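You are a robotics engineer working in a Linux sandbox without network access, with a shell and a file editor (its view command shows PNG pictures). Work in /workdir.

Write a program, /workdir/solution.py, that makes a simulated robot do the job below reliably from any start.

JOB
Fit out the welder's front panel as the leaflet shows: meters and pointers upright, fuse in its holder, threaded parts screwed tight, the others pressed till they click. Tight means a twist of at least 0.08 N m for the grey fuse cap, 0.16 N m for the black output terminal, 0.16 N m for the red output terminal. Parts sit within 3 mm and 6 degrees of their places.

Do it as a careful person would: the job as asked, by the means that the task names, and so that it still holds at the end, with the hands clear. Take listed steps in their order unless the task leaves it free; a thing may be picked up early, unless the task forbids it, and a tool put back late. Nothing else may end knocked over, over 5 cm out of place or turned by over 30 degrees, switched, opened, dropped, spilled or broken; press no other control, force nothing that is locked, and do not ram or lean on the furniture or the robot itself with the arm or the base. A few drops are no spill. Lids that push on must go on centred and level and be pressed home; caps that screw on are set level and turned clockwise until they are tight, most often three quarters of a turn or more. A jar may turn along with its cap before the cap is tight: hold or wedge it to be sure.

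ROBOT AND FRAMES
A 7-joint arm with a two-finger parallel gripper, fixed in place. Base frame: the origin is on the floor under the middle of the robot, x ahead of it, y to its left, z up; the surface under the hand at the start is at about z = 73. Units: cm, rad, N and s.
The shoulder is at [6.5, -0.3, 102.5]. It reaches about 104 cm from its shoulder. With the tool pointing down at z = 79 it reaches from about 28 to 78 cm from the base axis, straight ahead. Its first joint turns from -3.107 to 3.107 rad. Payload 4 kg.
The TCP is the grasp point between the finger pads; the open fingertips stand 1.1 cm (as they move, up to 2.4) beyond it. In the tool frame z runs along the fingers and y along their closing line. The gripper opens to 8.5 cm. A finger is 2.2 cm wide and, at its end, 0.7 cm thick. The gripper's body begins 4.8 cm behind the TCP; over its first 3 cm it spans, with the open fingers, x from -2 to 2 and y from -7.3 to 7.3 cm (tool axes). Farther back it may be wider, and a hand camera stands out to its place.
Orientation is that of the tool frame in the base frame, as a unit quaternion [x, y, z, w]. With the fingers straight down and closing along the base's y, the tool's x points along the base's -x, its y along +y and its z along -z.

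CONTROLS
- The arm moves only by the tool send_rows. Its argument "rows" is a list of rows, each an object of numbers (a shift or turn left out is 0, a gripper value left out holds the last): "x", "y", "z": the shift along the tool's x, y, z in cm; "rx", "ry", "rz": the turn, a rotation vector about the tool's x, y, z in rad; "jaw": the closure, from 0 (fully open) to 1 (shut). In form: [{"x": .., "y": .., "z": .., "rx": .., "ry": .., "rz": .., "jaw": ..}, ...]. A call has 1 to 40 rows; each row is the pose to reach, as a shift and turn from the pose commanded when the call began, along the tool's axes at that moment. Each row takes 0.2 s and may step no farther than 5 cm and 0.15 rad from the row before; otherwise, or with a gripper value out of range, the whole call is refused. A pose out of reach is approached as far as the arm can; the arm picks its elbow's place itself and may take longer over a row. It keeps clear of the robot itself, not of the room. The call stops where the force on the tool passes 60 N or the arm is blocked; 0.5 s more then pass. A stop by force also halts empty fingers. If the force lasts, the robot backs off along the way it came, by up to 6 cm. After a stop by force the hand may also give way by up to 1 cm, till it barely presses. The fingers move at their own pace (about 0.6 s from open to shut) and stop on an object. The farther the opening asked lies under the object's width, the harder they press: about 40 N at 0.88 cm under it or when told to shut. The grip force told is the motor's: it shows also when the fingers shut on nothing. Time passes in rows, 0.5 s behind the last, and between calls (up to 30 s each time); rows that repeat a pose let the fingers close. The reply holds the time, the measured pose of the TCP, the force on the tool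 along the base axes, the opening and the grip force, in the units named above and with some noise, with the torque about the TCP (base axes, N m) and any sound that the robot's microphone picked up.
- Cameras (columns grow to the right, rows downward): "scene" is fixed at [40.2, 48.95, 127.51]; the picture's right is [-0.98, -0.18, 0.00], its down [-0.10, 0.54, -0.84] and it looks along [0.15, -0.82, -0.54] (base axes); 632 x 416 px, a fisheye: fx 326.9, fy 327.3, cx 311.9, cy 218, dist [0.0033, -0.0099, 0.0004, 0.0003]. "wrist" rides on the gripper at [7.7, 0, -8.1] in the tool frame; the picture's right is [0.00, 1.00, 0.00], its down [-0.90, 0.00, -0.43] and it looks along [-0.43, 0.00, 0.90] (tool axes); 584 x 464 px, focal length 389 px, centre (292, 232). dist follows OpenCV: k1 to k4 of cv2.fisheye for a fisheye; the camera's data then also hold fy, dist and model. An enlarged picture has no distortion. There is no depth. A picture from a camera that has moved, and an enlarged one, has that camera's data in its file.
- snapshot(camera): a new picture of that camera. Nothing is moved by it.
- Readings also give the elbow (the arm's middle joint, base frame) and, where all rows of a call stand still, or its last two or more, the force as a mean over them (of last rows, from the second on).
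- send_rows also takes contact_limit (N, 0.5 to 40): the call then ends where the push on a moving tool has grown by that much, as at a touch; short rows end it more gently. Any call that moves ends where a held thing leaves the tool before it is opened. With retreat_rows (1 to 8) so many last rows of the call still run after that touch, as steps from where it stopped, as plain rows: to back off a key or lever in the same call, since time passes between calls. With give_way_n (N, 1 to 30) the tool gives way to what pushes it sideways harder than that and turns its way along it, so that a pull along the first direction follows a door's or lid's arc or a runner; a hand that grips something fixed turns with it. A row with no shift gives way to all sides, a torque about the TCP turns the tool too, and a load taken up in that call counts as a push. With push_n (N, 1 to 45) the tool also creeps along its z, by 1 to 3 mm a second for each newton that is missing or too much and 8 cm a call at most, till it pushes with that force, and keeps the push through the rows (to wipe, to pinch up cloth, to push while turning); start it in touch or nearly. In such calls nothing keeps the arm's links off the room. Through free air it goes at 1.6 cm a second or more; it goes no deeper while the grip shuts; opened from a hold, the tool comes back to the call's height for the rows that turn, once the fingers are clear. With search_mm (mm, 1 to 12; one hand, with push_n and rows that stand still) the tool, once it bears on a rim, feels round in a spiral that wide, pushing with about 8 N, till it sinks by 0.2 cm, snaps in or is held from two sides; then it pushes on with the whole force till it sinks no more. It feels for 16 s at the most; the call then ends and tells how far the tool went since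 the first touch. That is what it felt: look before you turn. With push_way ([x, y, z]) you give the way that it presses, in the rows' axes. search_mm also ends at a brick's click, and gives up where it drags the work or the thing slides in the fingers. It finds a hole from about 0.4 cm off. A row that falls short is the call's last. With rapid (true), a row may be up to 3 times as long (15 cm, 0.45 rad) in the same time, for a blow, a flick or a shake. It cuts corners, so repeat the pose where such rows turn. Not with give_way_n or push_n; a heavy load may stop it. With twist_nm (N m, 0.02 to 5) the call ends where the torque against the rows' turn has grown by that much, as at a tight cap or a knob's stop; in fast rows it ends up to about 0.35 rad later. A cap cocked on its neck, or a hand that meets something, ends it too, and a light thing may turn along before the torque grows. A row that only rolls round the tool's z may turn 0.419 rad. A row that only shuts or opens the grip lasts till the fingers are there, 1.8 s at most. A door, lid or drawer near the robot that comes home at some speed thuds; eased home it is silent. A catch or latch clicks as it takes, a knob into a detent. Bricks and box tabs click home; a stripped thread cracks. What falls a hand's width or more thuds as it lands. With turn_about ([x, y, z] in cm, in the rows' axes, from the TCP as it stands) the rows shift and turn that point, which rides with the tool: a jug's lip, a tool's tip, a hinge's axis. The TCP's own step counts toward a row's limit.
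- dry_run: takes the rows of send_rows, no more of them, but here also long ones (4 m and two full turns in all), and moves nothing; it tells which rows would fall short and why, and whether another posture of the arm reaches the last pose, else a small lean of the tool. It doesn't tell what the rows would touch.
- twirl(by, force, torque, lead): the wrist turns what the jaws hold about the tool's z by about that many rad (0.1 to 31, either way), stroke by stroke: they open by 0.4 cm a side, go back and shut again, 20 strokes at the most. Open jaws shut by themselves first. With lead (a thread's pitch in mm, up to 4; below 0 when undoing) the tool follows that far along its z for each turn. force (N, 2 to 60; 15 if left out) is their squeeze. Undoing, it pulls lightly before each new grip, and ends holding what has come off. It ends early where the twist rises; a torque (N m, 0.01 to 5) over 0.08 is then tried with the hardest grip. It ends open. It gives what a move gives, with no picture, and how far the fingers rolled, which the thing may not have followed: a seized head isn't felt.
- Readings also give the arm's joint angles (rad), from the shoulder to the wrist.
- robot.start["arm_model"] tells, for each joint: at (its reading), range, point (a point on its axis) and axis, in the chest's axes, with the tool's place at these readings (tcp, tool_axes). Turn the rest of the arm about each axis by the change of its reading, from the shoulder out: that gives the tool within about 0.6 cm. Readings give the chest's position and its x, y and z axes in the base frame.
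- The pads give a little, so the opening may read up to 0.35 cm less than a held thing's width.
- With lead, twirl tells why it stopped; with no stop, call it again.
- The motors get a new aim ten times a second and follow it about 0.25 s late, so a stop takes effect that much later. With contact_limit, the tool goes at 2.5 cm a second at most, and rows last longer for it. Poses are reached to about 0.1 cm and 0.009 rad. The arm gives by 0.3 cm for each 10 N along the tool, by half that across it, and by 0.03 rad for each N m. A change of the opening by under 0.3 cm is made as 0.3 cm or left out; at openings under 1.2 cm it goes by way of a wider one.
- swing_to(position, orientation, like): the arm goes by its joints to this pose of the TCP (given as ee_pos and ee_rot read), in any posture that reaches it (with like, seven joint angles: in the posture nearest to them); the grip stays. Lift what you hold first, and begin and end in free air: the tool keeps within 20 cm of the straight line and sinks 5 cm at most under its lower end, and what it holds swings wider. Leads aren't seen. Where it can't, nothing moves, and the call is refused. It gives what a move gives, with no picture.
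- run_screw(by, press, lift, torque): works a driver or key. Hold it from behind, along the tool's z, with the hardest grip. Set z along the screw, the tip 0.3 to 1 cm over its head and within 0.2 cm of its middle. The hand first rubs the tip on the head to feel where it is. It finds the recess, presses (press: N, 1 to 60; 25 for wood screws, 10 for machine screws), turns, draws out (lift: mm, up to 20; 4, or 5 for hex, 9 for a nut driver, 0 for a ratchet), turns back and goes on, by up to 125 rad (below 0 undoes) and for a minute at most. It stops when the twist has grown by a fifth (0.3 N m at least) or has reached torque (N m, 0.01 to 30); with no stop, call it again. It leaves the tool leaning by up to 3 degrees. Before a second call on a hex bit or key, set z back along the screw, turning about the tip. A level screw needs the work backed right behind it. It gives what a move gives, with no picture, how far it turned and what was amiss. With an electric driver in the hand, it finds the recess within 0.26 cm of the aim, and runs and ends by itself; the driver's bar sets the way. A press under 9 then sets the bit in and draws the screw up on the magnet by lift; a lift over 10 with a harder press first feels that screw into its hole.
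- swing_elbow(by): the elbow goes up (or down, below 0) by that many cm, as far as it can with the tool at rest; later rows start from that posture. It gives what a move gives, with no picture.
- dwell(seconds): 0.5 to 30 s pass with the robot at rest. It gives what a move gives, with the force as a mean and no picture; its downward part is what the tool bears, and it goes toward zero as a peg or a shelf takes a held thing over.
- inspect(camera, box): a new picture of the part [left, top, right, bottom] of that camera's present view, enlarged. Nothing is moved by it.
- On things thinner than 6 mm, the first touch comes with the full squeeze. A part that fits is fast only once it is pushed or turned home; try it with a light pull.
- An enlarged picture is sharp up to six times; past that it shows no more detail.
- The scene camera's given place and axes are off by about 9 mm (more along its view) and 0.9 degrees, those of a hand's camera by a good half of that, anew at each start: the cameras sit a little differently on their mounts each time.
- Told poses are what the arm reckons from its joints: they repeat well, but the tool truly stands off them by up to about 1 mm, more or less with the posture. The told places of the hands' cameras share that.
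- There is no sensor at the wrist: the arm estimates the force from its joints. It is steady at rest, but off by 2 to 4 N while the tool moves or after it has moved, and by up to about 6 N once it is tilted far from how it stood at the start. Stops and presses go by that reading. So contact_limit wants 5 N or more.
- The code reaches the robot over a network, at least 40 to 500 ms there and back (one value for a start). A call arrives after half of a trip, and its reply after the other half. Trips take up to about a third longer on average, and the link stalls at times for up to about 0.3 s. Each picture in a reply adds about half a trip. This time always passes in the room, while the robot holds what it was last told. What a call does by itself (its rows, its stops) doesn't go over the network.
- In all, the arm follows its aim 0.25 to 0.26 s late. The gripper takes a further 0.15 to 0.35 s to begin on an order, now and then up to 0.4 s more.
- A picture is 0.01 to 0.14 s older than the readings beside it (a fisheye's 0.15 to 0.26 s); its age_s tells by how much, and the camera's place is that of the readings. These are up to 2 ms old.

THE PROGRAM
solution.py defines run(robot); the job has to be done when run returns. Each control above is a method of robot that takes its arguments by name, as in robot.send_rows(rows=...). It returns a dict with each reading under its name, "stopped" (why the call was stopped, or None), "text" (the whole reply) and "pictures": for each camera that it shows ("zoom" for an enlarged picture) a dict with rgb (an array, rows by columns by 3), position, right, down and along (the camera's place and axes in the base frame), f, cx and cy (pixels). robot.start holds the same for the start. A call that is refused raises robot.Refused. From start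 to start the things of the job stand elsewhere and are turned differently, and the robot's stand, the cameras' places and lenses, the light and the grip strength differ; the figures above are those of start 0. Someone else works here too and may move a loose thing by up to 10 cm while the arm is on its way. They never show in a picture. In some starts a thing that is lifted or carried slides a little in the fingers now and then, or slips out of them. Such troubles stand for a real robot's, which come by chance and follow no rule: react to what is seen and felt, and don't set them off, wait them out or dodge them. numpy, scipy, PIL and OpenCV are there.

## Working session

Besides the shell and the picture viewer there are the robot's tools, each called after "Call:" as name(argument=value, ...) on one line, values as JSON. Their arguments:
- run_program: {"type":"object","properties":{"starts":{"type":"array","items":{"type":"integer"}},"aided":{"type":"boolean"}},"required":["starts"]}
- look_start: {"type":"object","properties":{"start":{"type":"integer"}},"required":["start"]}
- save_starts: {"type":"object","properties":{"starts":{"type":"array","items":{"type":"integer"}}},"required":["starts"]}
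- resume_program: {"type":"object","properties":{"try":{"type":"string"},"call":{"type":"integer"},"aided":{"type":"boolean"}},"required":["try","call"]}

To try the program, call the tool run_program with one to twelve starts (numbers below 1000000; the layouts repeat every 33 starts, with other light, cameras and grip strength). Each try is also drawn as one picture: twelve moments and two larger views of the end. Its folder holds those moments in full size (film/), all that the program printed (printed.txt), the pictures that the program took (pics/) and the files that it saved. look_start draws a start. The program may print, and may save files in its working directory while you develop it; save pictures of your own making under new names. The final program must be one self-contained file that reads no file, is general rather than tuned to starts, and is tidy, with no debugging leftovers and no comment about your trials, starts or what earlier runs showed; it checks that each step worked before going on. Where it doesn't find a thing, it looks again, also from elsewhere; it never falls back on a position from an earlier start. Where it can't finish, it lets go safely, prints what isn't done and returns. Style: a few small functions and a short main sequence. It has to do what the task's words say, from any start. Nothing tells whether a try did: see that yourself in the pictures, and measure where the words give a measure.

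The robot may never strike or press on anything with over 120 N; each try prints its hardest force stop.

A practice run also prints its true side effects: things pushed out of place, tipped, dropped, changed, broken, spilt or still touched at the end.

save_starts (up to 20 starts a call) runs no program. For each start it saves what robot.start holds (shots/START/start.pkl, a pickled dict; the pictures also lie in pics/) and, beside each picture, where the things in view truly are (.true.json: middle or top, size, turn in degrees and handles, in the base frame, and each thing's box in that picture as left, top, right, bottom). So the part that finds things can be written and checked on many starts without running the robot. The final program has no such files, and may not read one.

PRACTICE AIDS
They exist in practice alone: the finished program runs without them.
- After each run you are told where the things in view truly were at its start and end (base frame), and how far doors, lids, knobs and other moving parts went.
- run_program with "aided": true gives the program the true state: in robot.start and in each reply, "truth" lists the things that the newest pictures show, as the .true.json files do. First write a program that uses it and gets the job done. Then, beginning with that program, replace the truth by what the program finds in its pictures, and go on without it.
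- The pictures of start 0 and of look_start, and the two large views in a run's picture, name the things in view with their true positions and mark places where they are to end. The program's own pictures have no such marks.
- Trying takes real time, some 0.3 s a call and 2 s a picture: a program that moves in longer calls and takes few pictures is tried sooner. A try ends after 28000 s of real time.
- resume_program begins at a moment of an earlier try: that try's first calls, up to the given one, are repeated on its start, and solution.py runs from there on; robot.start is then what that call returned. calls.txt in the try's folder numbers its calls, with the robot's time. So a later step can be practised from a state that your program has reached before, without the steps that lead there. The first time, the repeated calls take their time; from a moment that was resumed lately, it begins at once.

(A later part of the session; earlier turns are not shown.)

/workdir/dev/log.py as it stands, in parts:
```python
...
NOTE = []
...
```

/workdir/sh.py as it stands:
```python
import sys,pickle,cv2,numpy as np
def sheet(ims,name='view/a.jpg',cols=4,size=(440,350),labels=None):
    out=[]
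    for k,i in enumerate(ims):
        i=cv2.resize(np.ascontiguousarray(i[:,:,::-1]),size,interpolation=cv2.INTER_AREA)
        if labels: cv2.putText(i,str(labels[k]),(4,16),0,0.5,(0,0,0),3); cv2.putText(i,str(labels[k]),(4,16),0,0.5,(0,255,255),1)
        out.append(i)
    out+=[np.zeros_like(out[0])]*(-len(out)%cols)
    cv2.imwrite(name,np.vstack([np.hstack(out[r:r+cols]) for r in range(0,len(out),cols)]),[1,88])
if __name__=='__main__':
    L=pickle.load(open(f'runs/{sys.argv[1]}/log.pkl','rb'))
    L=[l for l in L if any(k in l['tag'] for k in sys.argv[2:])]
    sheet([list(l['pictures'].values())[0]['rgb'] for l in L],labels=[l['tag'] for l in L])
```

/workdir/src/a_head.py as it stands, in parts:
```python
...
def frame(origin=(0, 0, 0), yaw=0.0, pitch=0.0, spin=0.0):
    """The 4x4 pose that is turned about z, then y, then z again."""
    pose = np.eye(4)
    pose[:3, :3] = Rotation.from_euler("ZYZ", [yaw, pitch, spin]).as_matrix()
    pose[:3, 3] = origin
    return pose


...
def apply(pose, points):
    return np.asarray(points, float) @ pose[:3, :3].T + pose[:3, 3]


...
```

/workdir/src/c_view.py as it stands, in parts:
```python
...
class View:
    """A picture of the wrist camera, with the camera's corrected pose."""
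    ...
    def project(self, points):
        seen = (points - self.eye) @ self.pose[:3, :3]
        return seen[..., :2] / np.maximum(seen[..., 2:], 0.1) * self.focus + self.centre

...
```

```bash
cd /workdir
cat > dl.py <<'E'
import pickle,time,json,glob,sys,os
from sh import sheet
exec(''.join(open(f).read() for f in sorted(glob.glob('src/*_*.py'))))
def load(run):
    calls,note=pickle.load(open(f'runs/{run}/calls.pkl','rb')); return calls,note
def pic(run,n):
    f=[x for x in glob.glob(f'runs/{run}/pics/{n:03d}_*.png') if 'scene' not in x][0]
    p=json.load(open(f[:-4]+'.json')); p['rgb']=cv2.imread(f)[:,:,::-1].copy(); return p
def shots(calls): return [n for n,c in enumerate(calls) if c[0] in('snapshot','inspect')]
E
python3 -c "
from dl import *
ims=[]
for r in ('011_start17','011_start22'):
    c,n=load(r); ims+=[pic(r,k)['rgb'] for k in shots(c)[-6:]]
sheet(ims,cols=4,size=(480,380))
"
```

```text
Traceback (most recent call last):
  File "<string>", line 5, in <module>
    c,n=load(r); ims+=[pic(r,k)['rgb'] for k in shots(c)[-6:]]
                       ~~~^^^^^
  File "/workdir/dl.py", line 7, in pic
    f=[x for x in glob.glob(f'runs/{run}/pics/{n:03d}_*.png') if 'scene' not in x][0]
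      ~~~~~~~~~~~~~~~~~~~~~~~~~~~~~~~~~~~~~~~~~~~~~~~~~~~~~~~~~~~~~~~~~~~~~~~~~~~~^^^
IndexError: list index out of range
```

View /workdir/view/a.jpg

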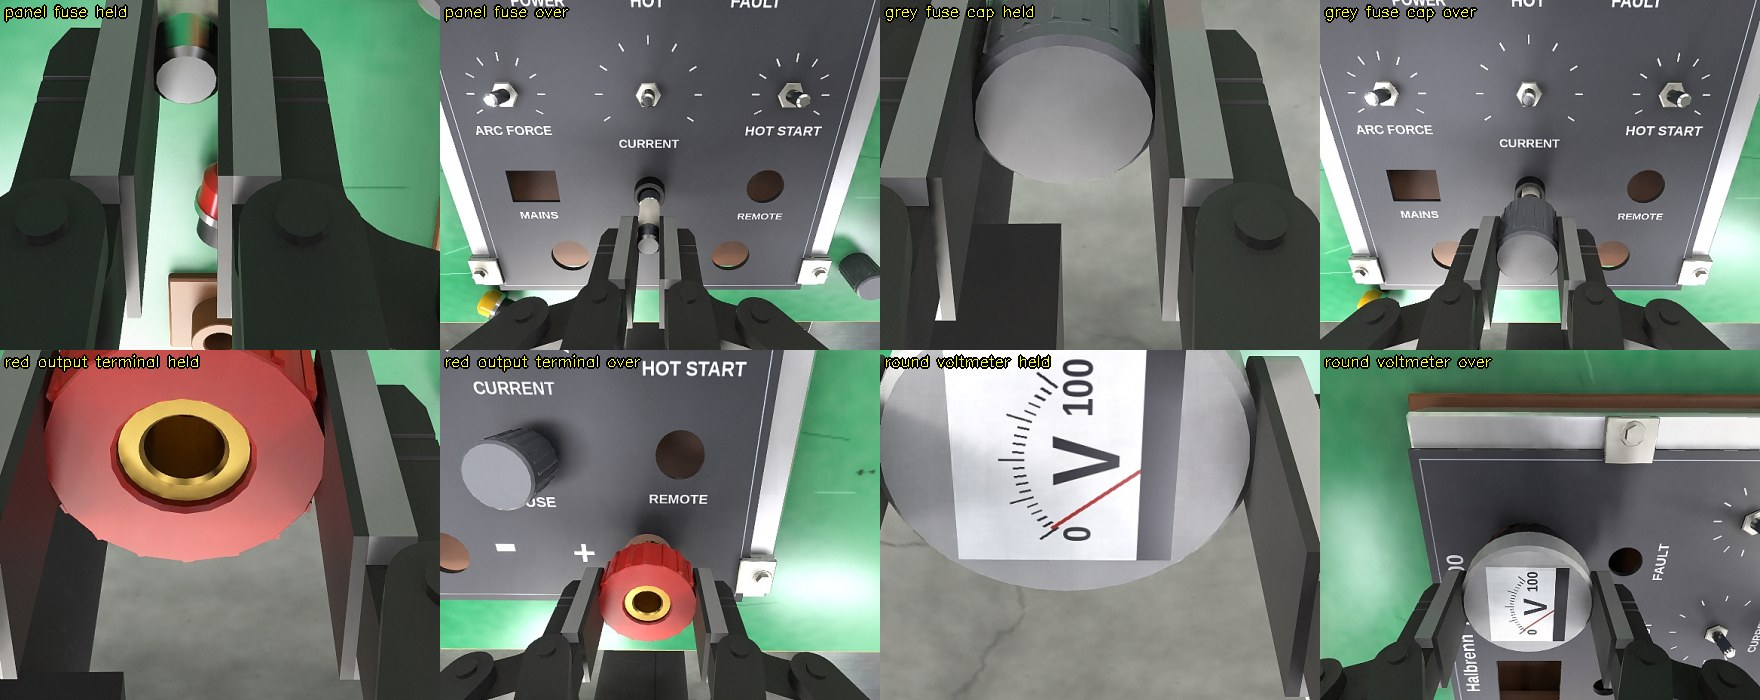

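```bash
cd /workdir; ls runs/011_start17/pics | grep png | tr '\n' ' '; cat runs/011_start17/calls.txt | tr '\n' ';'; cat runs/011_start17/pics/004_wrist.json; ls runs/007_start1/pics | grep png | wc -l
```

```text
000_scene.png 000_wrist.png 004_wrist.png 007_wrist.png 011_wrist.png 015_wrist.png 019_wrist.png 022_wrist.png 024_wrist.png 026_wrist.png 029_wrist.png 031_wrist.png 033_wrist.png 1 1.0 s send_rows;2 7.9 s swing_to;3 8.1 s snapshot;4 10.7 s send_rows;5 12.0 s dwell;6 12.2 s snapshot;7 16.5 s send_rows;8 17.7 s dwell;9 17.9 s snapshot;10 21.6 s send_rows;11 22.8 s dwell;12 23.1 s snapshot;13 27.4 s send_rows;14 28.6 s dwell;15 28.8 s snapshot;16 32.5 s send_rows;17 32.6 s snapshot;18 34.4 s send_rows;19 34.6 s snapshot;20 36.6 s send_rows;21 36.8 s snapshot;22 38.8 s send_rows;23 39.0 s snapshot;24 41.0 s send_rows;25 41.2 s snapshot;26 43.3 s send_rows;27 43.5 s snapshot;{"position": [53.55, 25.79, 119.1], "right": [0.477, -0.8789, -0.0058], "down": [-0.8789, -0.477, 0.0025], "along": [-0.0049, 0.0038, -1.0], "f": 389.1, "cx": 292.0, "cy": 232.0, "age_s": 0.033}84
```

```bash
cd /workdir; cat > dl.py <<'E'
import pickle,time,json,glob,sys,os
from sh import sheet
exec(''.join(open(f).read() for f in sorted(glob.glob('src/*_*.py'))))
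def load(run):
    calls,note=pickle.load(open(f'runs/{run}/calls.pkl','rb')); return calls,note
def shots(run,calls):
    "call index -> picture file"
    fs=sorted([x for x in glob.glob(f'runs/{run}/pics/*.png') if not os.path.basename(x).startswith('000_')],key=lambda f:int(os.path.basename(f).split('_')[0]))
    ns=[n for n,c in enumerate(calls) if c[0] in('snapshot','inspect')]
    return dict(zip(ns,fs[-len(ns):]))
def pic(f):
    p=json.load(open(f[:-4]+'.json')); p['rgb']=cv2.imread(f)[:,:,::-1].copy(); return p
E
python3 -c "
from dl import *
ims=[]
for r in ('011_start17','011_start22'):
    c,n=load(r); ims+=[pic(f)['rgb'] for f in list(shots(r,c).values())[-6:]]
sheet(ims,cols=4,size=(480,380))
"
```

```text
(no output)
```

View /workdir/view/a.jpg

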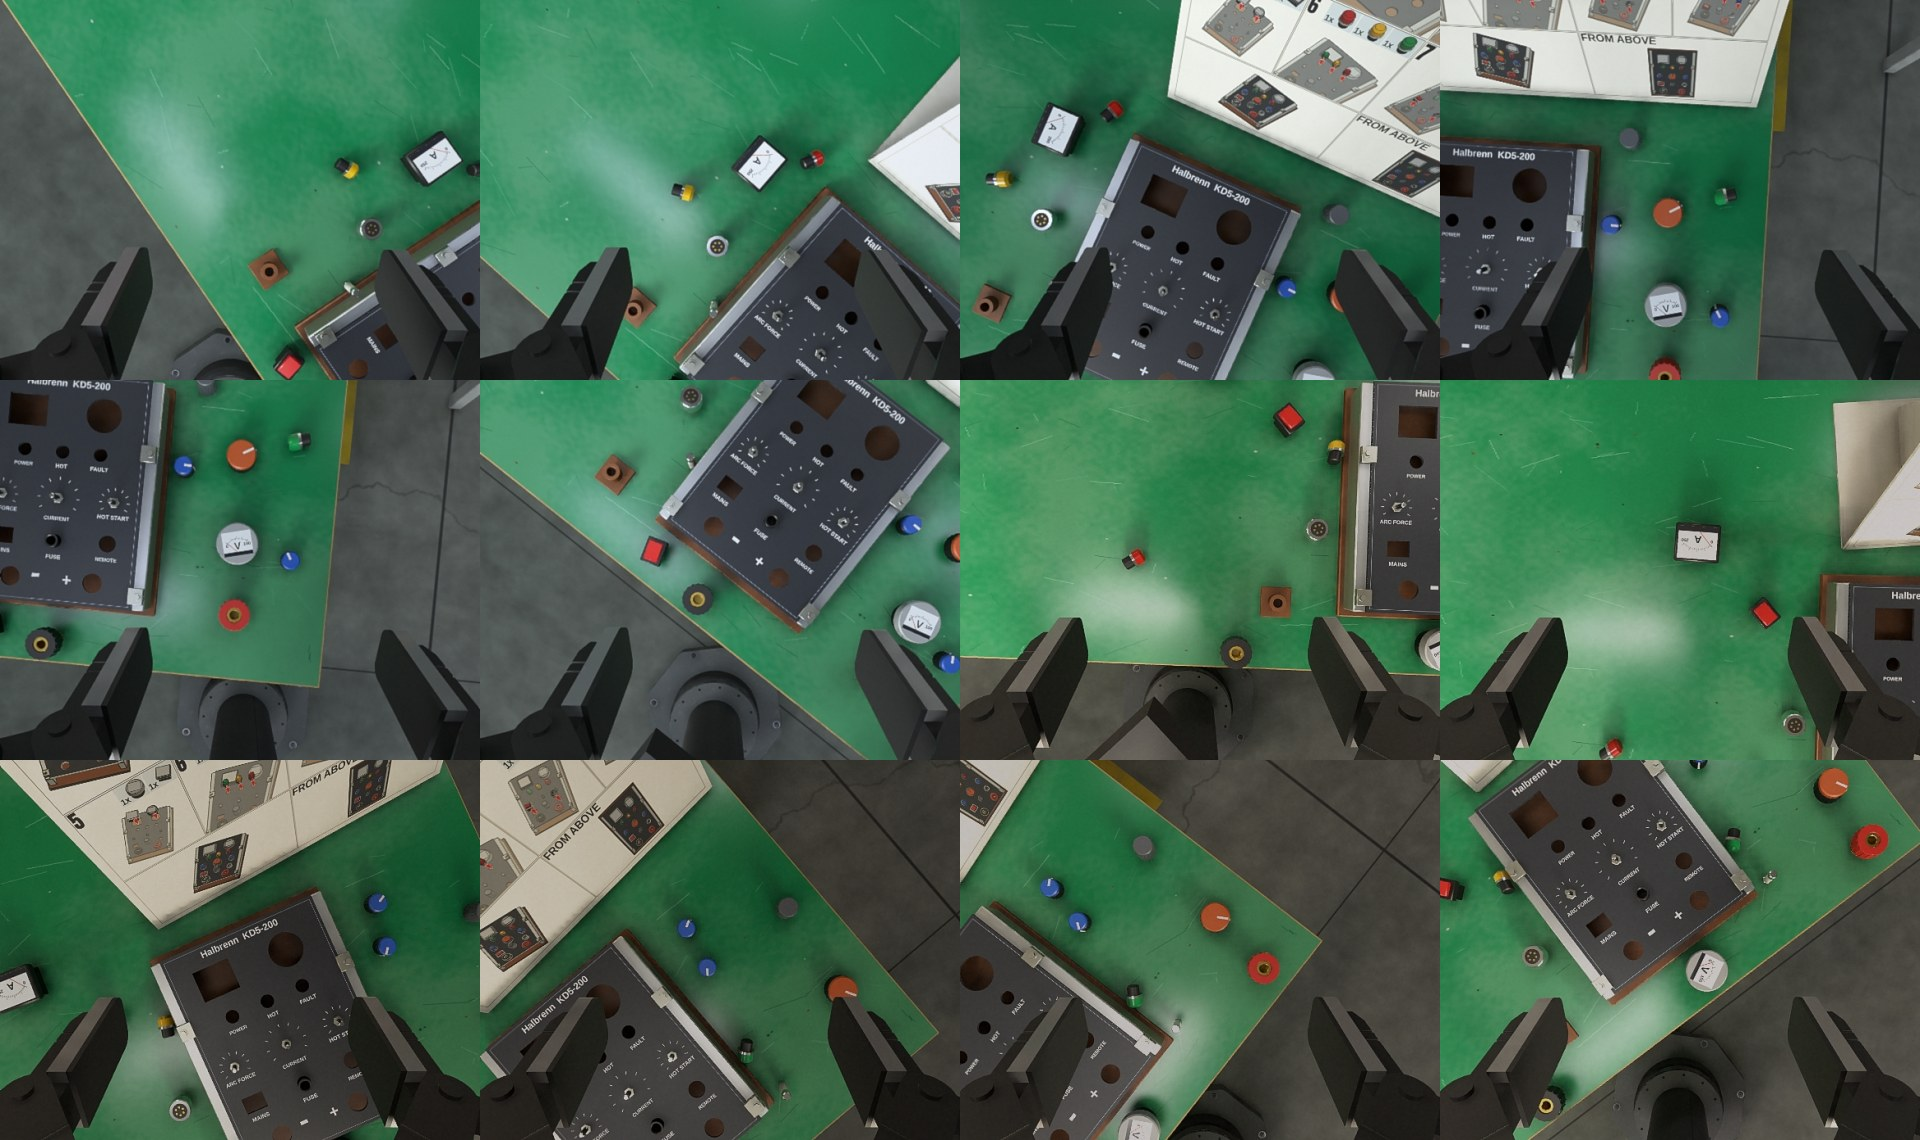

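```bash
cd /workdir; cat > t3.py <<'E'
from dl import *
L=pickle.load(open('runs/006_start1/log.pkl','rb')); fix=np.load('fix1.npy')[:7]
P=frame([55.35,2.4,73.02],-np.pi/2)
def box(im,v,T,x0,x1,y0,y1,z0,z1,col,s):
    c=np.array([[x,y,z] for x in(x0,x1) for y in(y0,y1) for z in(z0,z1)]); uv=(v.project(apply(T,c))+.5)*s-.5
    for a in range(8):
        for b in (1,2,4):
            if not a&b: cv2.line(im,tuple(uv[a].round().astype(int)),tuple(uv[a|b].round().astype(int)),col,1,cv2.LINE_AA)
ims=[]
for k,(x,y) in ((9,(50,80)),(9,(310,80)),(1,(80,0)),(5,(290,30))):
    v=View(L[k]['pictures']['wrist'],fix); s=4; im=cv2.resize(v.rgb,None,fx=s,fy=s,interpolation=cv2.INTER_CUBIC)
    box(im,v,P,-12,12,-15.5,15.5,0,0.8,(255,255,0),s)
    for g in (-1,1):
        box(im,v,P,g*9.2,g*11.2,-14,14,0.8,3.7,(0,255,255),s)
        for y0 in (4.9,-12.2): box(im,v,P,g*9.5,g*11.25,y0-1,y0+1,4,4.3,(255,0,255),s)
    ims.append(im[y*s:y*s+480,x*s:x*s+720])
sheet(ims,cols=2,size=(720,480))
E
python3 t3.py
```

```text
(no output)
```

View /workdir/view/a.jpg

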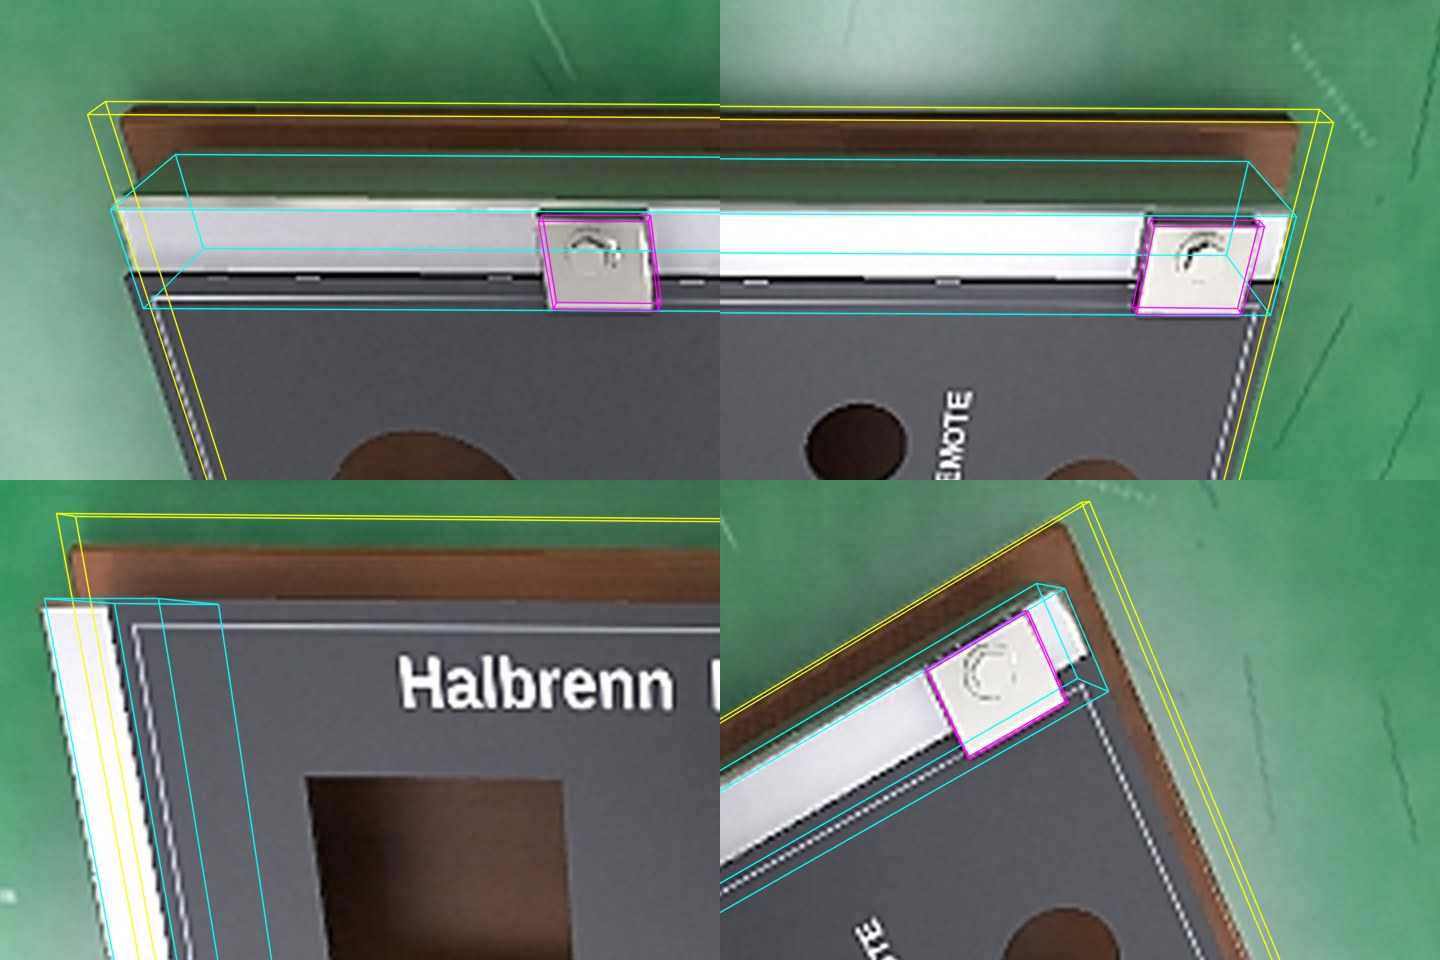

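```bash
cd /workdir && ls && wc -l src/* dev/* && cat src/a_head.py src/b_arm.py
```

```text
ba.py
dev
dl.py
explib.py
fix1.npy
lab.py
pan.py
pan0.pkl
pics
runs
sh.py
sheet.py
shots
side.py
solution.py
src
start0
t1.py
t2.py
t3.py
view
vis.py
   47 src/a_head.py
  104 src/b_arm.py
   42 src/c_view.py
   79 src/d_panel.py
   27 dev/log.py
   23 dev/survey.py
  322 total
"""Fits out the welder's front panel in the order of its leaflet.

Lengths are in cm and angles in radians. A tool pose is (x, y, z, yaw, tilt): yaw is the
heading of the tool's x (the camera's side), and a positive tilt leans the fingers that way.
A part's own frame has its foot at the origin, z along its axis and y along its pointer.
"""
import cv2
import numpy as np
from scipy.optimize import least_squares
from scipy.spatial.transform import Rotation

UP = np.array([0.0, 0.0, 1.0])
DEG = np.pi / 180


def wrap(angle, period=2 * np.pi):
    return (angle + period / 2) % period - period / 2


def unit(v):
    return v / np.maximum(np.linalg.norm(v, axis=-1, keepdims=True), 1e-9)


def heading(v):
    return np.arctan2(v[1], v[0])


def frame(origin=(0, 0, 0), yaw=0.0, pitch=0.0, spin=0.0):
    """The 4x4 pose that is turned about z, then y, then z again."""
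    pose = np.eye(4)
    pose[:3, :3] = Rotation.from_euler("ZYZ", [yaw, pitch, spin]).as_matrix()
    pose[:3, 3] = origin
    return pose


def nudged(pose, change):
    """The pose after a shift and a turn (six numbers) along its own axes."""
    step = frame(change[:3])
    step[:3, :3] = Rotation.from_rotvec(change[3:6]).as_matrix()
    return pose @ step


def apply(pose, points):
    return np.asarray(points, float) @ pose[:3, :3].T + pose[:3, 3]


inverse = np.linalg.inv


# ---------------------------------------------------------------- the arm

SHOULDER = np.array([6.0, 0.0, 102.5])
UPPER_ARM, FOREARM, HAND = 42.1, 31.4, 30.95
CAMERA = np.array([7.7, 0.0, -8.1])
CAMERA_LEAN = 25.5 * DEG
WIDEST = 8.5


def tool_frame(pose):
    return frame(pose[:3], pose[3], np.pi - pose[4], np.pi)


def bearing(point):
    return heading(np.asarray(point[:2]) - SHOULDER[:2])


def radius(point):
    return np.linalg.norm(np.asarray(point[:2]) - SHOULDER[:2])


def tip_length(gap):
    """How far the fingertips stand beyond the TCP at this opening."""
    return min(np.sqrt(5.71 ** 2 - (gap / 2 - 0.49) ** 2) - 3.25, 2.4)


def tool_pose(point, yaw, tilt=0.0):
    """A pose whose yaw lies within half a turn of the wrist's middle."""
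    return np.r_[point[:3], bearing(point) + wrap(yaw - bearing(point)), tilt]


def between(start, end, step=4.0):
    """Poses from start to end, each within one row's step of the last."""
    change = end - start
    count = max(np.linalg.norm(change[:3]) / step, np.abs(change[3:]).sum() / 0.13, 1)
    return np.linspace(start, end, int(np.ceil(count)) + 1)[1:]


class Arm:
    """Moves the tool, and keeps track of its commanded and its measured pose."""

    def __init__(self, robot):
        self.robot = robot
        self.camera_error = np.zeros(7)
        self.note(robot.start)

    def note(self, reply, aimed=None):
        self.reply = reply
        self.gap = reply["finger_gap"]
        self.tool = frame(reply["ee_pos"])
        self.tool[:3, :3] = Rotation.from_quat(reply["ee_rot"]).as_matrix()
        self.aim = self.tool
        if aimed is not None and not reply["stopped"]:
            miss = inverse(aimed) @ self.tool
            if np.linalg.norm(miss[:3, 3]) < 0.5:
                self.aim = nudged(aimed, 0.25 * self.twist(miss))
        near = bearing(self.tool[:3, 3]) + reply["joint angles"][6]
        yaw = near + wrap(heading(self.tool[:3, 1]) + np.pi / 2 - near)
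        self.pose = np.r_[self.tool[:3, 3], yaw, np.arctan2(self.tool[2, 0], -self.tool[2, 2])]
        return reply

    @staticmethod
    def twist(pose):
        return np.r_[pose[:3, 3], Rotation.from_matrix(pose[:3, :3]).as_rotvec()]

    def follow(self, poses, gap=None, **options):
        """Runs through the poses; tells whether it got to the last."""
        for first in range(0, len(poses), 38):
            frames = [tool_frame(pose) for pose in poses[first:first + 38]]
            rows = [dict(zip(("x", "y", "z", "rx", "ry", "rz"), self.twist(inverse(self.aim) @ f).tolist()))
                    for f in frames]
            if gap is not None:
                rows[0]["jaw"] = 1 - min(gap / WIDEST, 1)
            if self.note(self.robot.send_rows(rows=rows, **options), frames[-1])["stopped"]:
                return False
        return np.linalg.norm(self.pose[:3] - poses[-1][:3]) < 0.6

    def move(self, *goals, step=4.0, **options):
        starts = (self.pose,) + goals[:-1]
        return self.follow(np.vstack([between(a, b, step) for a, b in zip(starts, goals)]), **options)

    def set_gap(self, gap):
        self.note(self.robot.send_rows(rows=[{"jaw": 1 - min(gap / WIDEST, 1)}]), self.aim)

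    def swing(self, pose):
        """Goes to the pose by the joints, into the posture with the elbow up."""
        like = [bearing(pose), 0.5, 0.0, 1.4, 0.0, 1.1, pose[3] - bearing(pose)]
        turn = Rotation.from_matrix(tool_frame(pose)[:3, :3]).as_quat()
        self.note(self.robot.swing_to(position=pose[:3].tolist(), orientation=turn.tolist(),
                                      like=[float(q) for q in like]))

    def look(self, box=None):
        if box is None:
            return View(self.robot.snapshot(camera="wrist")["pictures"]["wrist"], self.camera_error)
        return View(self.robot.inspect(camera="wrist", box=box)["pictures"]["zoom"], self.camera_error)


def viewpoint(target, distance, yaw, tilt=CAMERA_LEAN):
    """The tool pose from which the camera has the target in the middle of its picture."""
    along = np.array([-np.sin(CAMERA_LEAN), 0, np.cos(CAMERA_LEAN)])
    turn = tool_frame([0, 0, 0, yaw, tilt])[:3, :3]
    return tool_pose(target - turn @ (CAMERA + distance * along), yaw, tilt)
```

```bash
cd /workdir && cat src/c_view.py src/d_panel.py dev/survey.py dev/log.py dl.py sh.py
```

```text
# ---------------------------------------------------------------- pictures

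class View:
    """A picture of the wrist camera, with the camera's corrected pose."""

    def __init__(self, picture, error):
        self.picture, self.rgb = picture, picture["rgb"]
        told = frame(picture["position"])
        axes = np.column_stack([picture["right"], picture["down"], picture["along"]])
        told[:3, :3] = Rotation.from_matrix(axes).as_matrix()
        self.pose = nudged(told, error)
        self.eye = self.pose[:3, 3]
        self.focus = picture["f"] * (1 + error[6])
        self.centre = np.array([picture["cx"], picture["cy"]]) - 0.5

    def project(self, points):
        seen = (points - self.eye) @ self.pose[:3, :3]
        return seen[..., :2] / np.maximum(seen[..., 2:], 0.1) * self.focus + self.centre

    def rays(self, pixels):
        flat = (np.asarray(pixels, float) - self.centre) / self.focus
        return np.concatenate([flat, np.ones_like(flat[..., :1])], -1) @ self.pose[:3, :3].T

    def on_level(self, pixels, z):
        rays = self.rays(pixels)
        return self.eye + rays * (z - self.eye[2]) / np.minimum(rays[..., 2:], -1e-3)

    def inside(self, pixels, margin=0):
        return ((pixels >= margin) & (pixels <= np.array(self.rgb.shape[1::-1]) - 1 - margin)).all(-1)


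def sample(image, pixels, border=cv2.BORDER_CONSTANT):
    """The image's values at a two-dimensional array of pixel places."""
    return cv2.remap(image, pixels.astype(np.float32), None, cv2.INTER_LINEAR, borderMode=border)


def grid(half_x, half_y, step):
    x, y = np.meshgrid(np.arange(-round(half_x / step), round(half_x / step) + 1) * step,
                       np.arange(-round(half_y / step), round(half_y / step) + 1) * step)
    return np.dstack([x, y, 0 * x])


# ---------------------------------------------------------------- the panel

BENCH_Z, PANEL_RISE = 73.0, 4.0
# The white print on the panel: middle of the ink (x to the right, y up) and half its size.
WORDS = [(0.02, 12.66, 5.05, 0.4), (-4.57, 2.665, 1.15, 0.25), (-0.06, 2.675, 0.75, 0.25),
         (4.5, 2.66, 1.15, 0.25), (-6.8, -2.985, 1.95, 0.25), (-0.04, -3.665, 1.55, 0.25),
         (6.76, -2.96, 1.95, 0.25), (-6.43, -8.045, 1.1, 0.25), (0.0, -8.325, 0.9, 0.25),
         (6.32, -8.125, 1.35, 0.25), (-1.925, -10.71, 0.45, 0.2), (1.875, -11.0, 0.5, 0.5)]
TICKS = [(x + r * np.sin(a), -1.2 + r * np.cos(a), 0.15, 0.15)
         for x, r in ((-6.8, 1.672), (0.0, 2.365), (6.8, 1.672)) for a in np.arange(-120, 121, 30) * DEG]
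MARKS = np.array(WORDS + TICKS)


def spot_panel(view, z, yaws):
    """The panel's rough pose in a picture, from the pattern of its print."""
    cells = grid(9, 13.5, 0.25)
    pattern = sum((np.abs(cells[..., :2] - m[:2]) <= m[2:]).all(-1) * (1.0 if m[2] > 0.2 else 0.5) for m in MARKS)
    pattern = cv2.GaussianBlur(pattern.astype(np.float32), (0, 0), 0.8)
    ink = cv2.morphologyEx(view.rgb.min(2), cv2.MORPH_TOPHAT, np.ones((9, 9), np.uint8))
    ink = cv2.GaussianBlur(np.sqrt(ink, dtype=np.float32), (0, 0), 1.0)
    middle, area = view.on_level(view.centre, z), grid(42, 42, 0.25)
    best = (0.0, None)
    for yaw in yaws:
        points = apply(frame(middle, yaw), area)
        seen = sample(ink, view.project(points))
        seen[::2, ::2] += 0.5
        _, score, _, (x, y) = cv2.minMaxLoc(cv2.matchTemplate(seen, pattern, cv2.TM_CCOEFF_NORMED))
        if score > best[0]:
            best = (score, frame(points[y + pattern.shape[0] // 2, x + pattern.shape[1] // 2], yaw))
    return best[1]


def read_marks(view, panel):
    """The marks that show clearly near where they are expected: their panel points and pixels."""
    grey, points, pixels = view.rgb.mean(2, dtype=np.float32), [], []
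    for x, y, half_x, half_y in MARKS:
        cells = grid(half_x + 0.28, half_y + 0.28, 0.03) + [x, y, 0]
        places = view.project(apply(panel, cells))
        patch = sample(grey, places)
        rim = np.r_[patch[0], patch[-1], patch[:, 0], patch[:, -1]]
        patch, rim = patch - np.median(rim), rim - np.median(rim)
        if view.inside(places).all() and patch.max() > max(20, 3 * np.percentile(np.abs(rim), 97)):
            ink = np.clip(patch - 0.2 * patch.max(), 0, None)
            points.append([x, y, 0])
            pixels.append(view.project(apply(panel, np.tensordot(ink, cells, 2) / ink.sum())))
    return np.reshape(points, (-1, 3)), np.reshape(pixels, (-1, 2))


def match_panel(view, panel):
    """The panel's pose fitted to its marks in one picture, with those marks; None if too few agree."""
    for _ in range(3):
        points, pixels = read_marks(view, panel)
        if len(points) < 10:
            return None
        fit, good = cv2.estimateAffinePartial2D(points[:, :2].copy(), view.on_level(pixels, panel[2, 3])[:, :2].copy(),
                                                ransacReprojThreshold=0.15)
        panel, good = frame([*fit[:, 2], panel[2, 3]], heading(fit[:, 0])), good.ravel() > 0
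    return (panel, points[good], pixels[good]) if good.sum() >= max(10, 0.7 * len(good)) else None


def find_panel(view, yaws):
    rough = spot_panel(view, BENCH_Z + PANEL_RISE, yaws)
    return None if rough is None else match_panel(view, rough)


def calibrate(sightings):
    """The camera's mounting error and the panel's pose that explain all sightings together."""
    first = sightings[0][1]

    def misses(x):
        panel = nudged(first, np.r_[x[7:10], 0, 0, x[10]])
        seen = [(View(view.picture, x[:7]).project(apply(panel, points)) - pixels).ravel()
                for view, _, points, pixels in sightings]
        return np.concatenate(seen + [x[:7] / [1, 1, 1, 0.02, 0.02, 0.02, 0.001], x[9:10] / 0.05])

    x = least_squares(misses, np.zeros(11), loss="soft_l1", f_scale=0.5, x_scale="jac").x
    return x[:7], nudged(first, np.r_[x[7:10], 0, 0, x[10]])


def run(robot):
    arm = Arm(robot)
    arm.move(np.r_[arm.pose[:2], 110, arm.pose[3:]], gap=WIDEST)
    first = np.clip(bearing(arm.pose), -0.5, 0.5)
    for k, way in enumerate([first, 0.0, 0.7, -0.7, 1.4, -1.4]):
        pose = viewpoint(np.r_[SHOULDER[:2] + 54 * np.array([np.cos(way), np.sin(way)]), 77], 42, way)
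        arm.swing(pose) if k == 0 else arm.move(pose)
        found = find_panel(arm.look(), way + np.arange(-170, -10, 2) * DEG)
        if found: break
    panel = found[0]; sight = []; up = heading(panel[:3, 1]); print('found at', k)
    for turn, tilt, dist in ((0, 25.5, 28), (-100, 0, 34), (0, 0, 30), (100, 15, 32)):
        arm.move(viewpoint(apply(panel, [0, -1, 0]), dist, bearing(panel[:3, 3]) + turn * DEG, tilt * DEG)); robot.dwell(seconds=0.5)
        v = arm.look(); f = find_panel(v, heading(panel[:3, 0]) + np.array([-2, 0, 2]) * DEG)
        if f: sight.append((v, *f))
    arm.camera_error, panel = calibrate(sight)
    print(len(sight), arm.camera_error.round(4), panel[:3, 3].round(2), heading(panel[:3, 0]) / DEG)
    NOTE.append((arm.camera_error, panel))
    for u, v in ((-30, -10), (-30, 16), (0, 12), (24, 10), (24, -10), (0, -14)):
        t = apply(panel, [u, v, -4]); way = bearing(t)
        t[:2] = SHOULDER[:2] + np.clip(radius(t), 42, 74) * np.array([np.cos(way), np.sin(way)])
        print(arm.move(viewpoint(t, 42, way)), arm.reply['joint angles']); arm.look()


import pickle, time, traceback
class Logged:
    def __init__(s, robot):
        s.robot, s.start, s.Refused, s.calls = robot, robot.start, robot.Refused, []
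        s.calls.append(('start', {}, {k: v for k, v in robot.start.items() if k != 'pictures'}))
    def __getattr__(s, name):
        def call(**kw):
            try:
                r = getattr(s.robot, name)(**kw)
            except s.Refused as e:
                s.calls.append((name, kw, {'refused': str(e)})); raise
            s.calls.append((name, kw, {k: v for k, v in r.items() if k != 'pictures'}))
            return r
        return call
NOTE = []
_run = run
def run(robot):
    global ROBOT
    ROBOT = Logged(robot); t = time.time(); c = time.process_time()
    try:
        _run(ROBOT)
    except Exception:
        print(traceback.format_exc())
    pickle.dump((ROBOT.calls, NOTE), open('calls.pkl', 'wb'))
    print('real', round(time.time() - t), 'cpu', round(time.process_time() - c))
import pickle,time,json,glob,sys,os
from sh import sheet
exec(''.join(open(f).read() for f in sorted(glob.glob('src/*_*.py'))))
def load(run):
    calls,note=pickle.load(open(f'runs/{run}/calls.pkl','rb')); return calls,note
def shots(run,calls):
    "call index -> picture file"
    fs=sorted([x for x in glob.glob(f'runs/{run}/pics/*.png') if not os.path.basename(x).startswith('000_')],key=lambda f:int(os.path.basename(f).split('_')[0]))
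    ns=[n for n,c in enumerate(calls) if c[0] in('snapshot','inspect')]
    return dict(zip(ns,fs[-len(ns):]))
def pic(f):
    p=json.load(open(f[:-4]+'.json')); p['rgb']=cv2.imread(f)[:,:,::-1].copy(); return p
import sys,pickle,cv2,numpy as np
def sheet(ims,name='view/a.jpg',cols=4,size=(440,350),labels=None):
    out=[]
    for k,i in enumerate(ims):
        i=cv2.resize(np.ascontiguousarray(i[:,:,::-1]),size,interpolation=cv2.INTER_AREA)
        if labels: cv2.putText(i,str(labels[k]),(4,16),0,0.5,(0,0,0),3); cv2.putText(i,str(labels[k]),(4,16),0,0.5,(0,255,255),1)
        out.append(i)
    out+=[np.zeros_like(out[0])]*(-len(out)%cols)
    cv2.imwrite(name,np.vstack([np.hstack(out[r:r+cols]) for r in range(0,len(out),cols)]),[1,88])
if __name__=='__main__':
    L=pickle.load(open(f'runs/{sys.argv[1]}/log.pkl','rb'))
    L=[l for l in L if any(k in l['tag'] for k in sys.argv[2:])]
    sheet([list(l['pictures'].values())[0]['rgb'] for l in L],labels=[l['tag'] for l in L])
```

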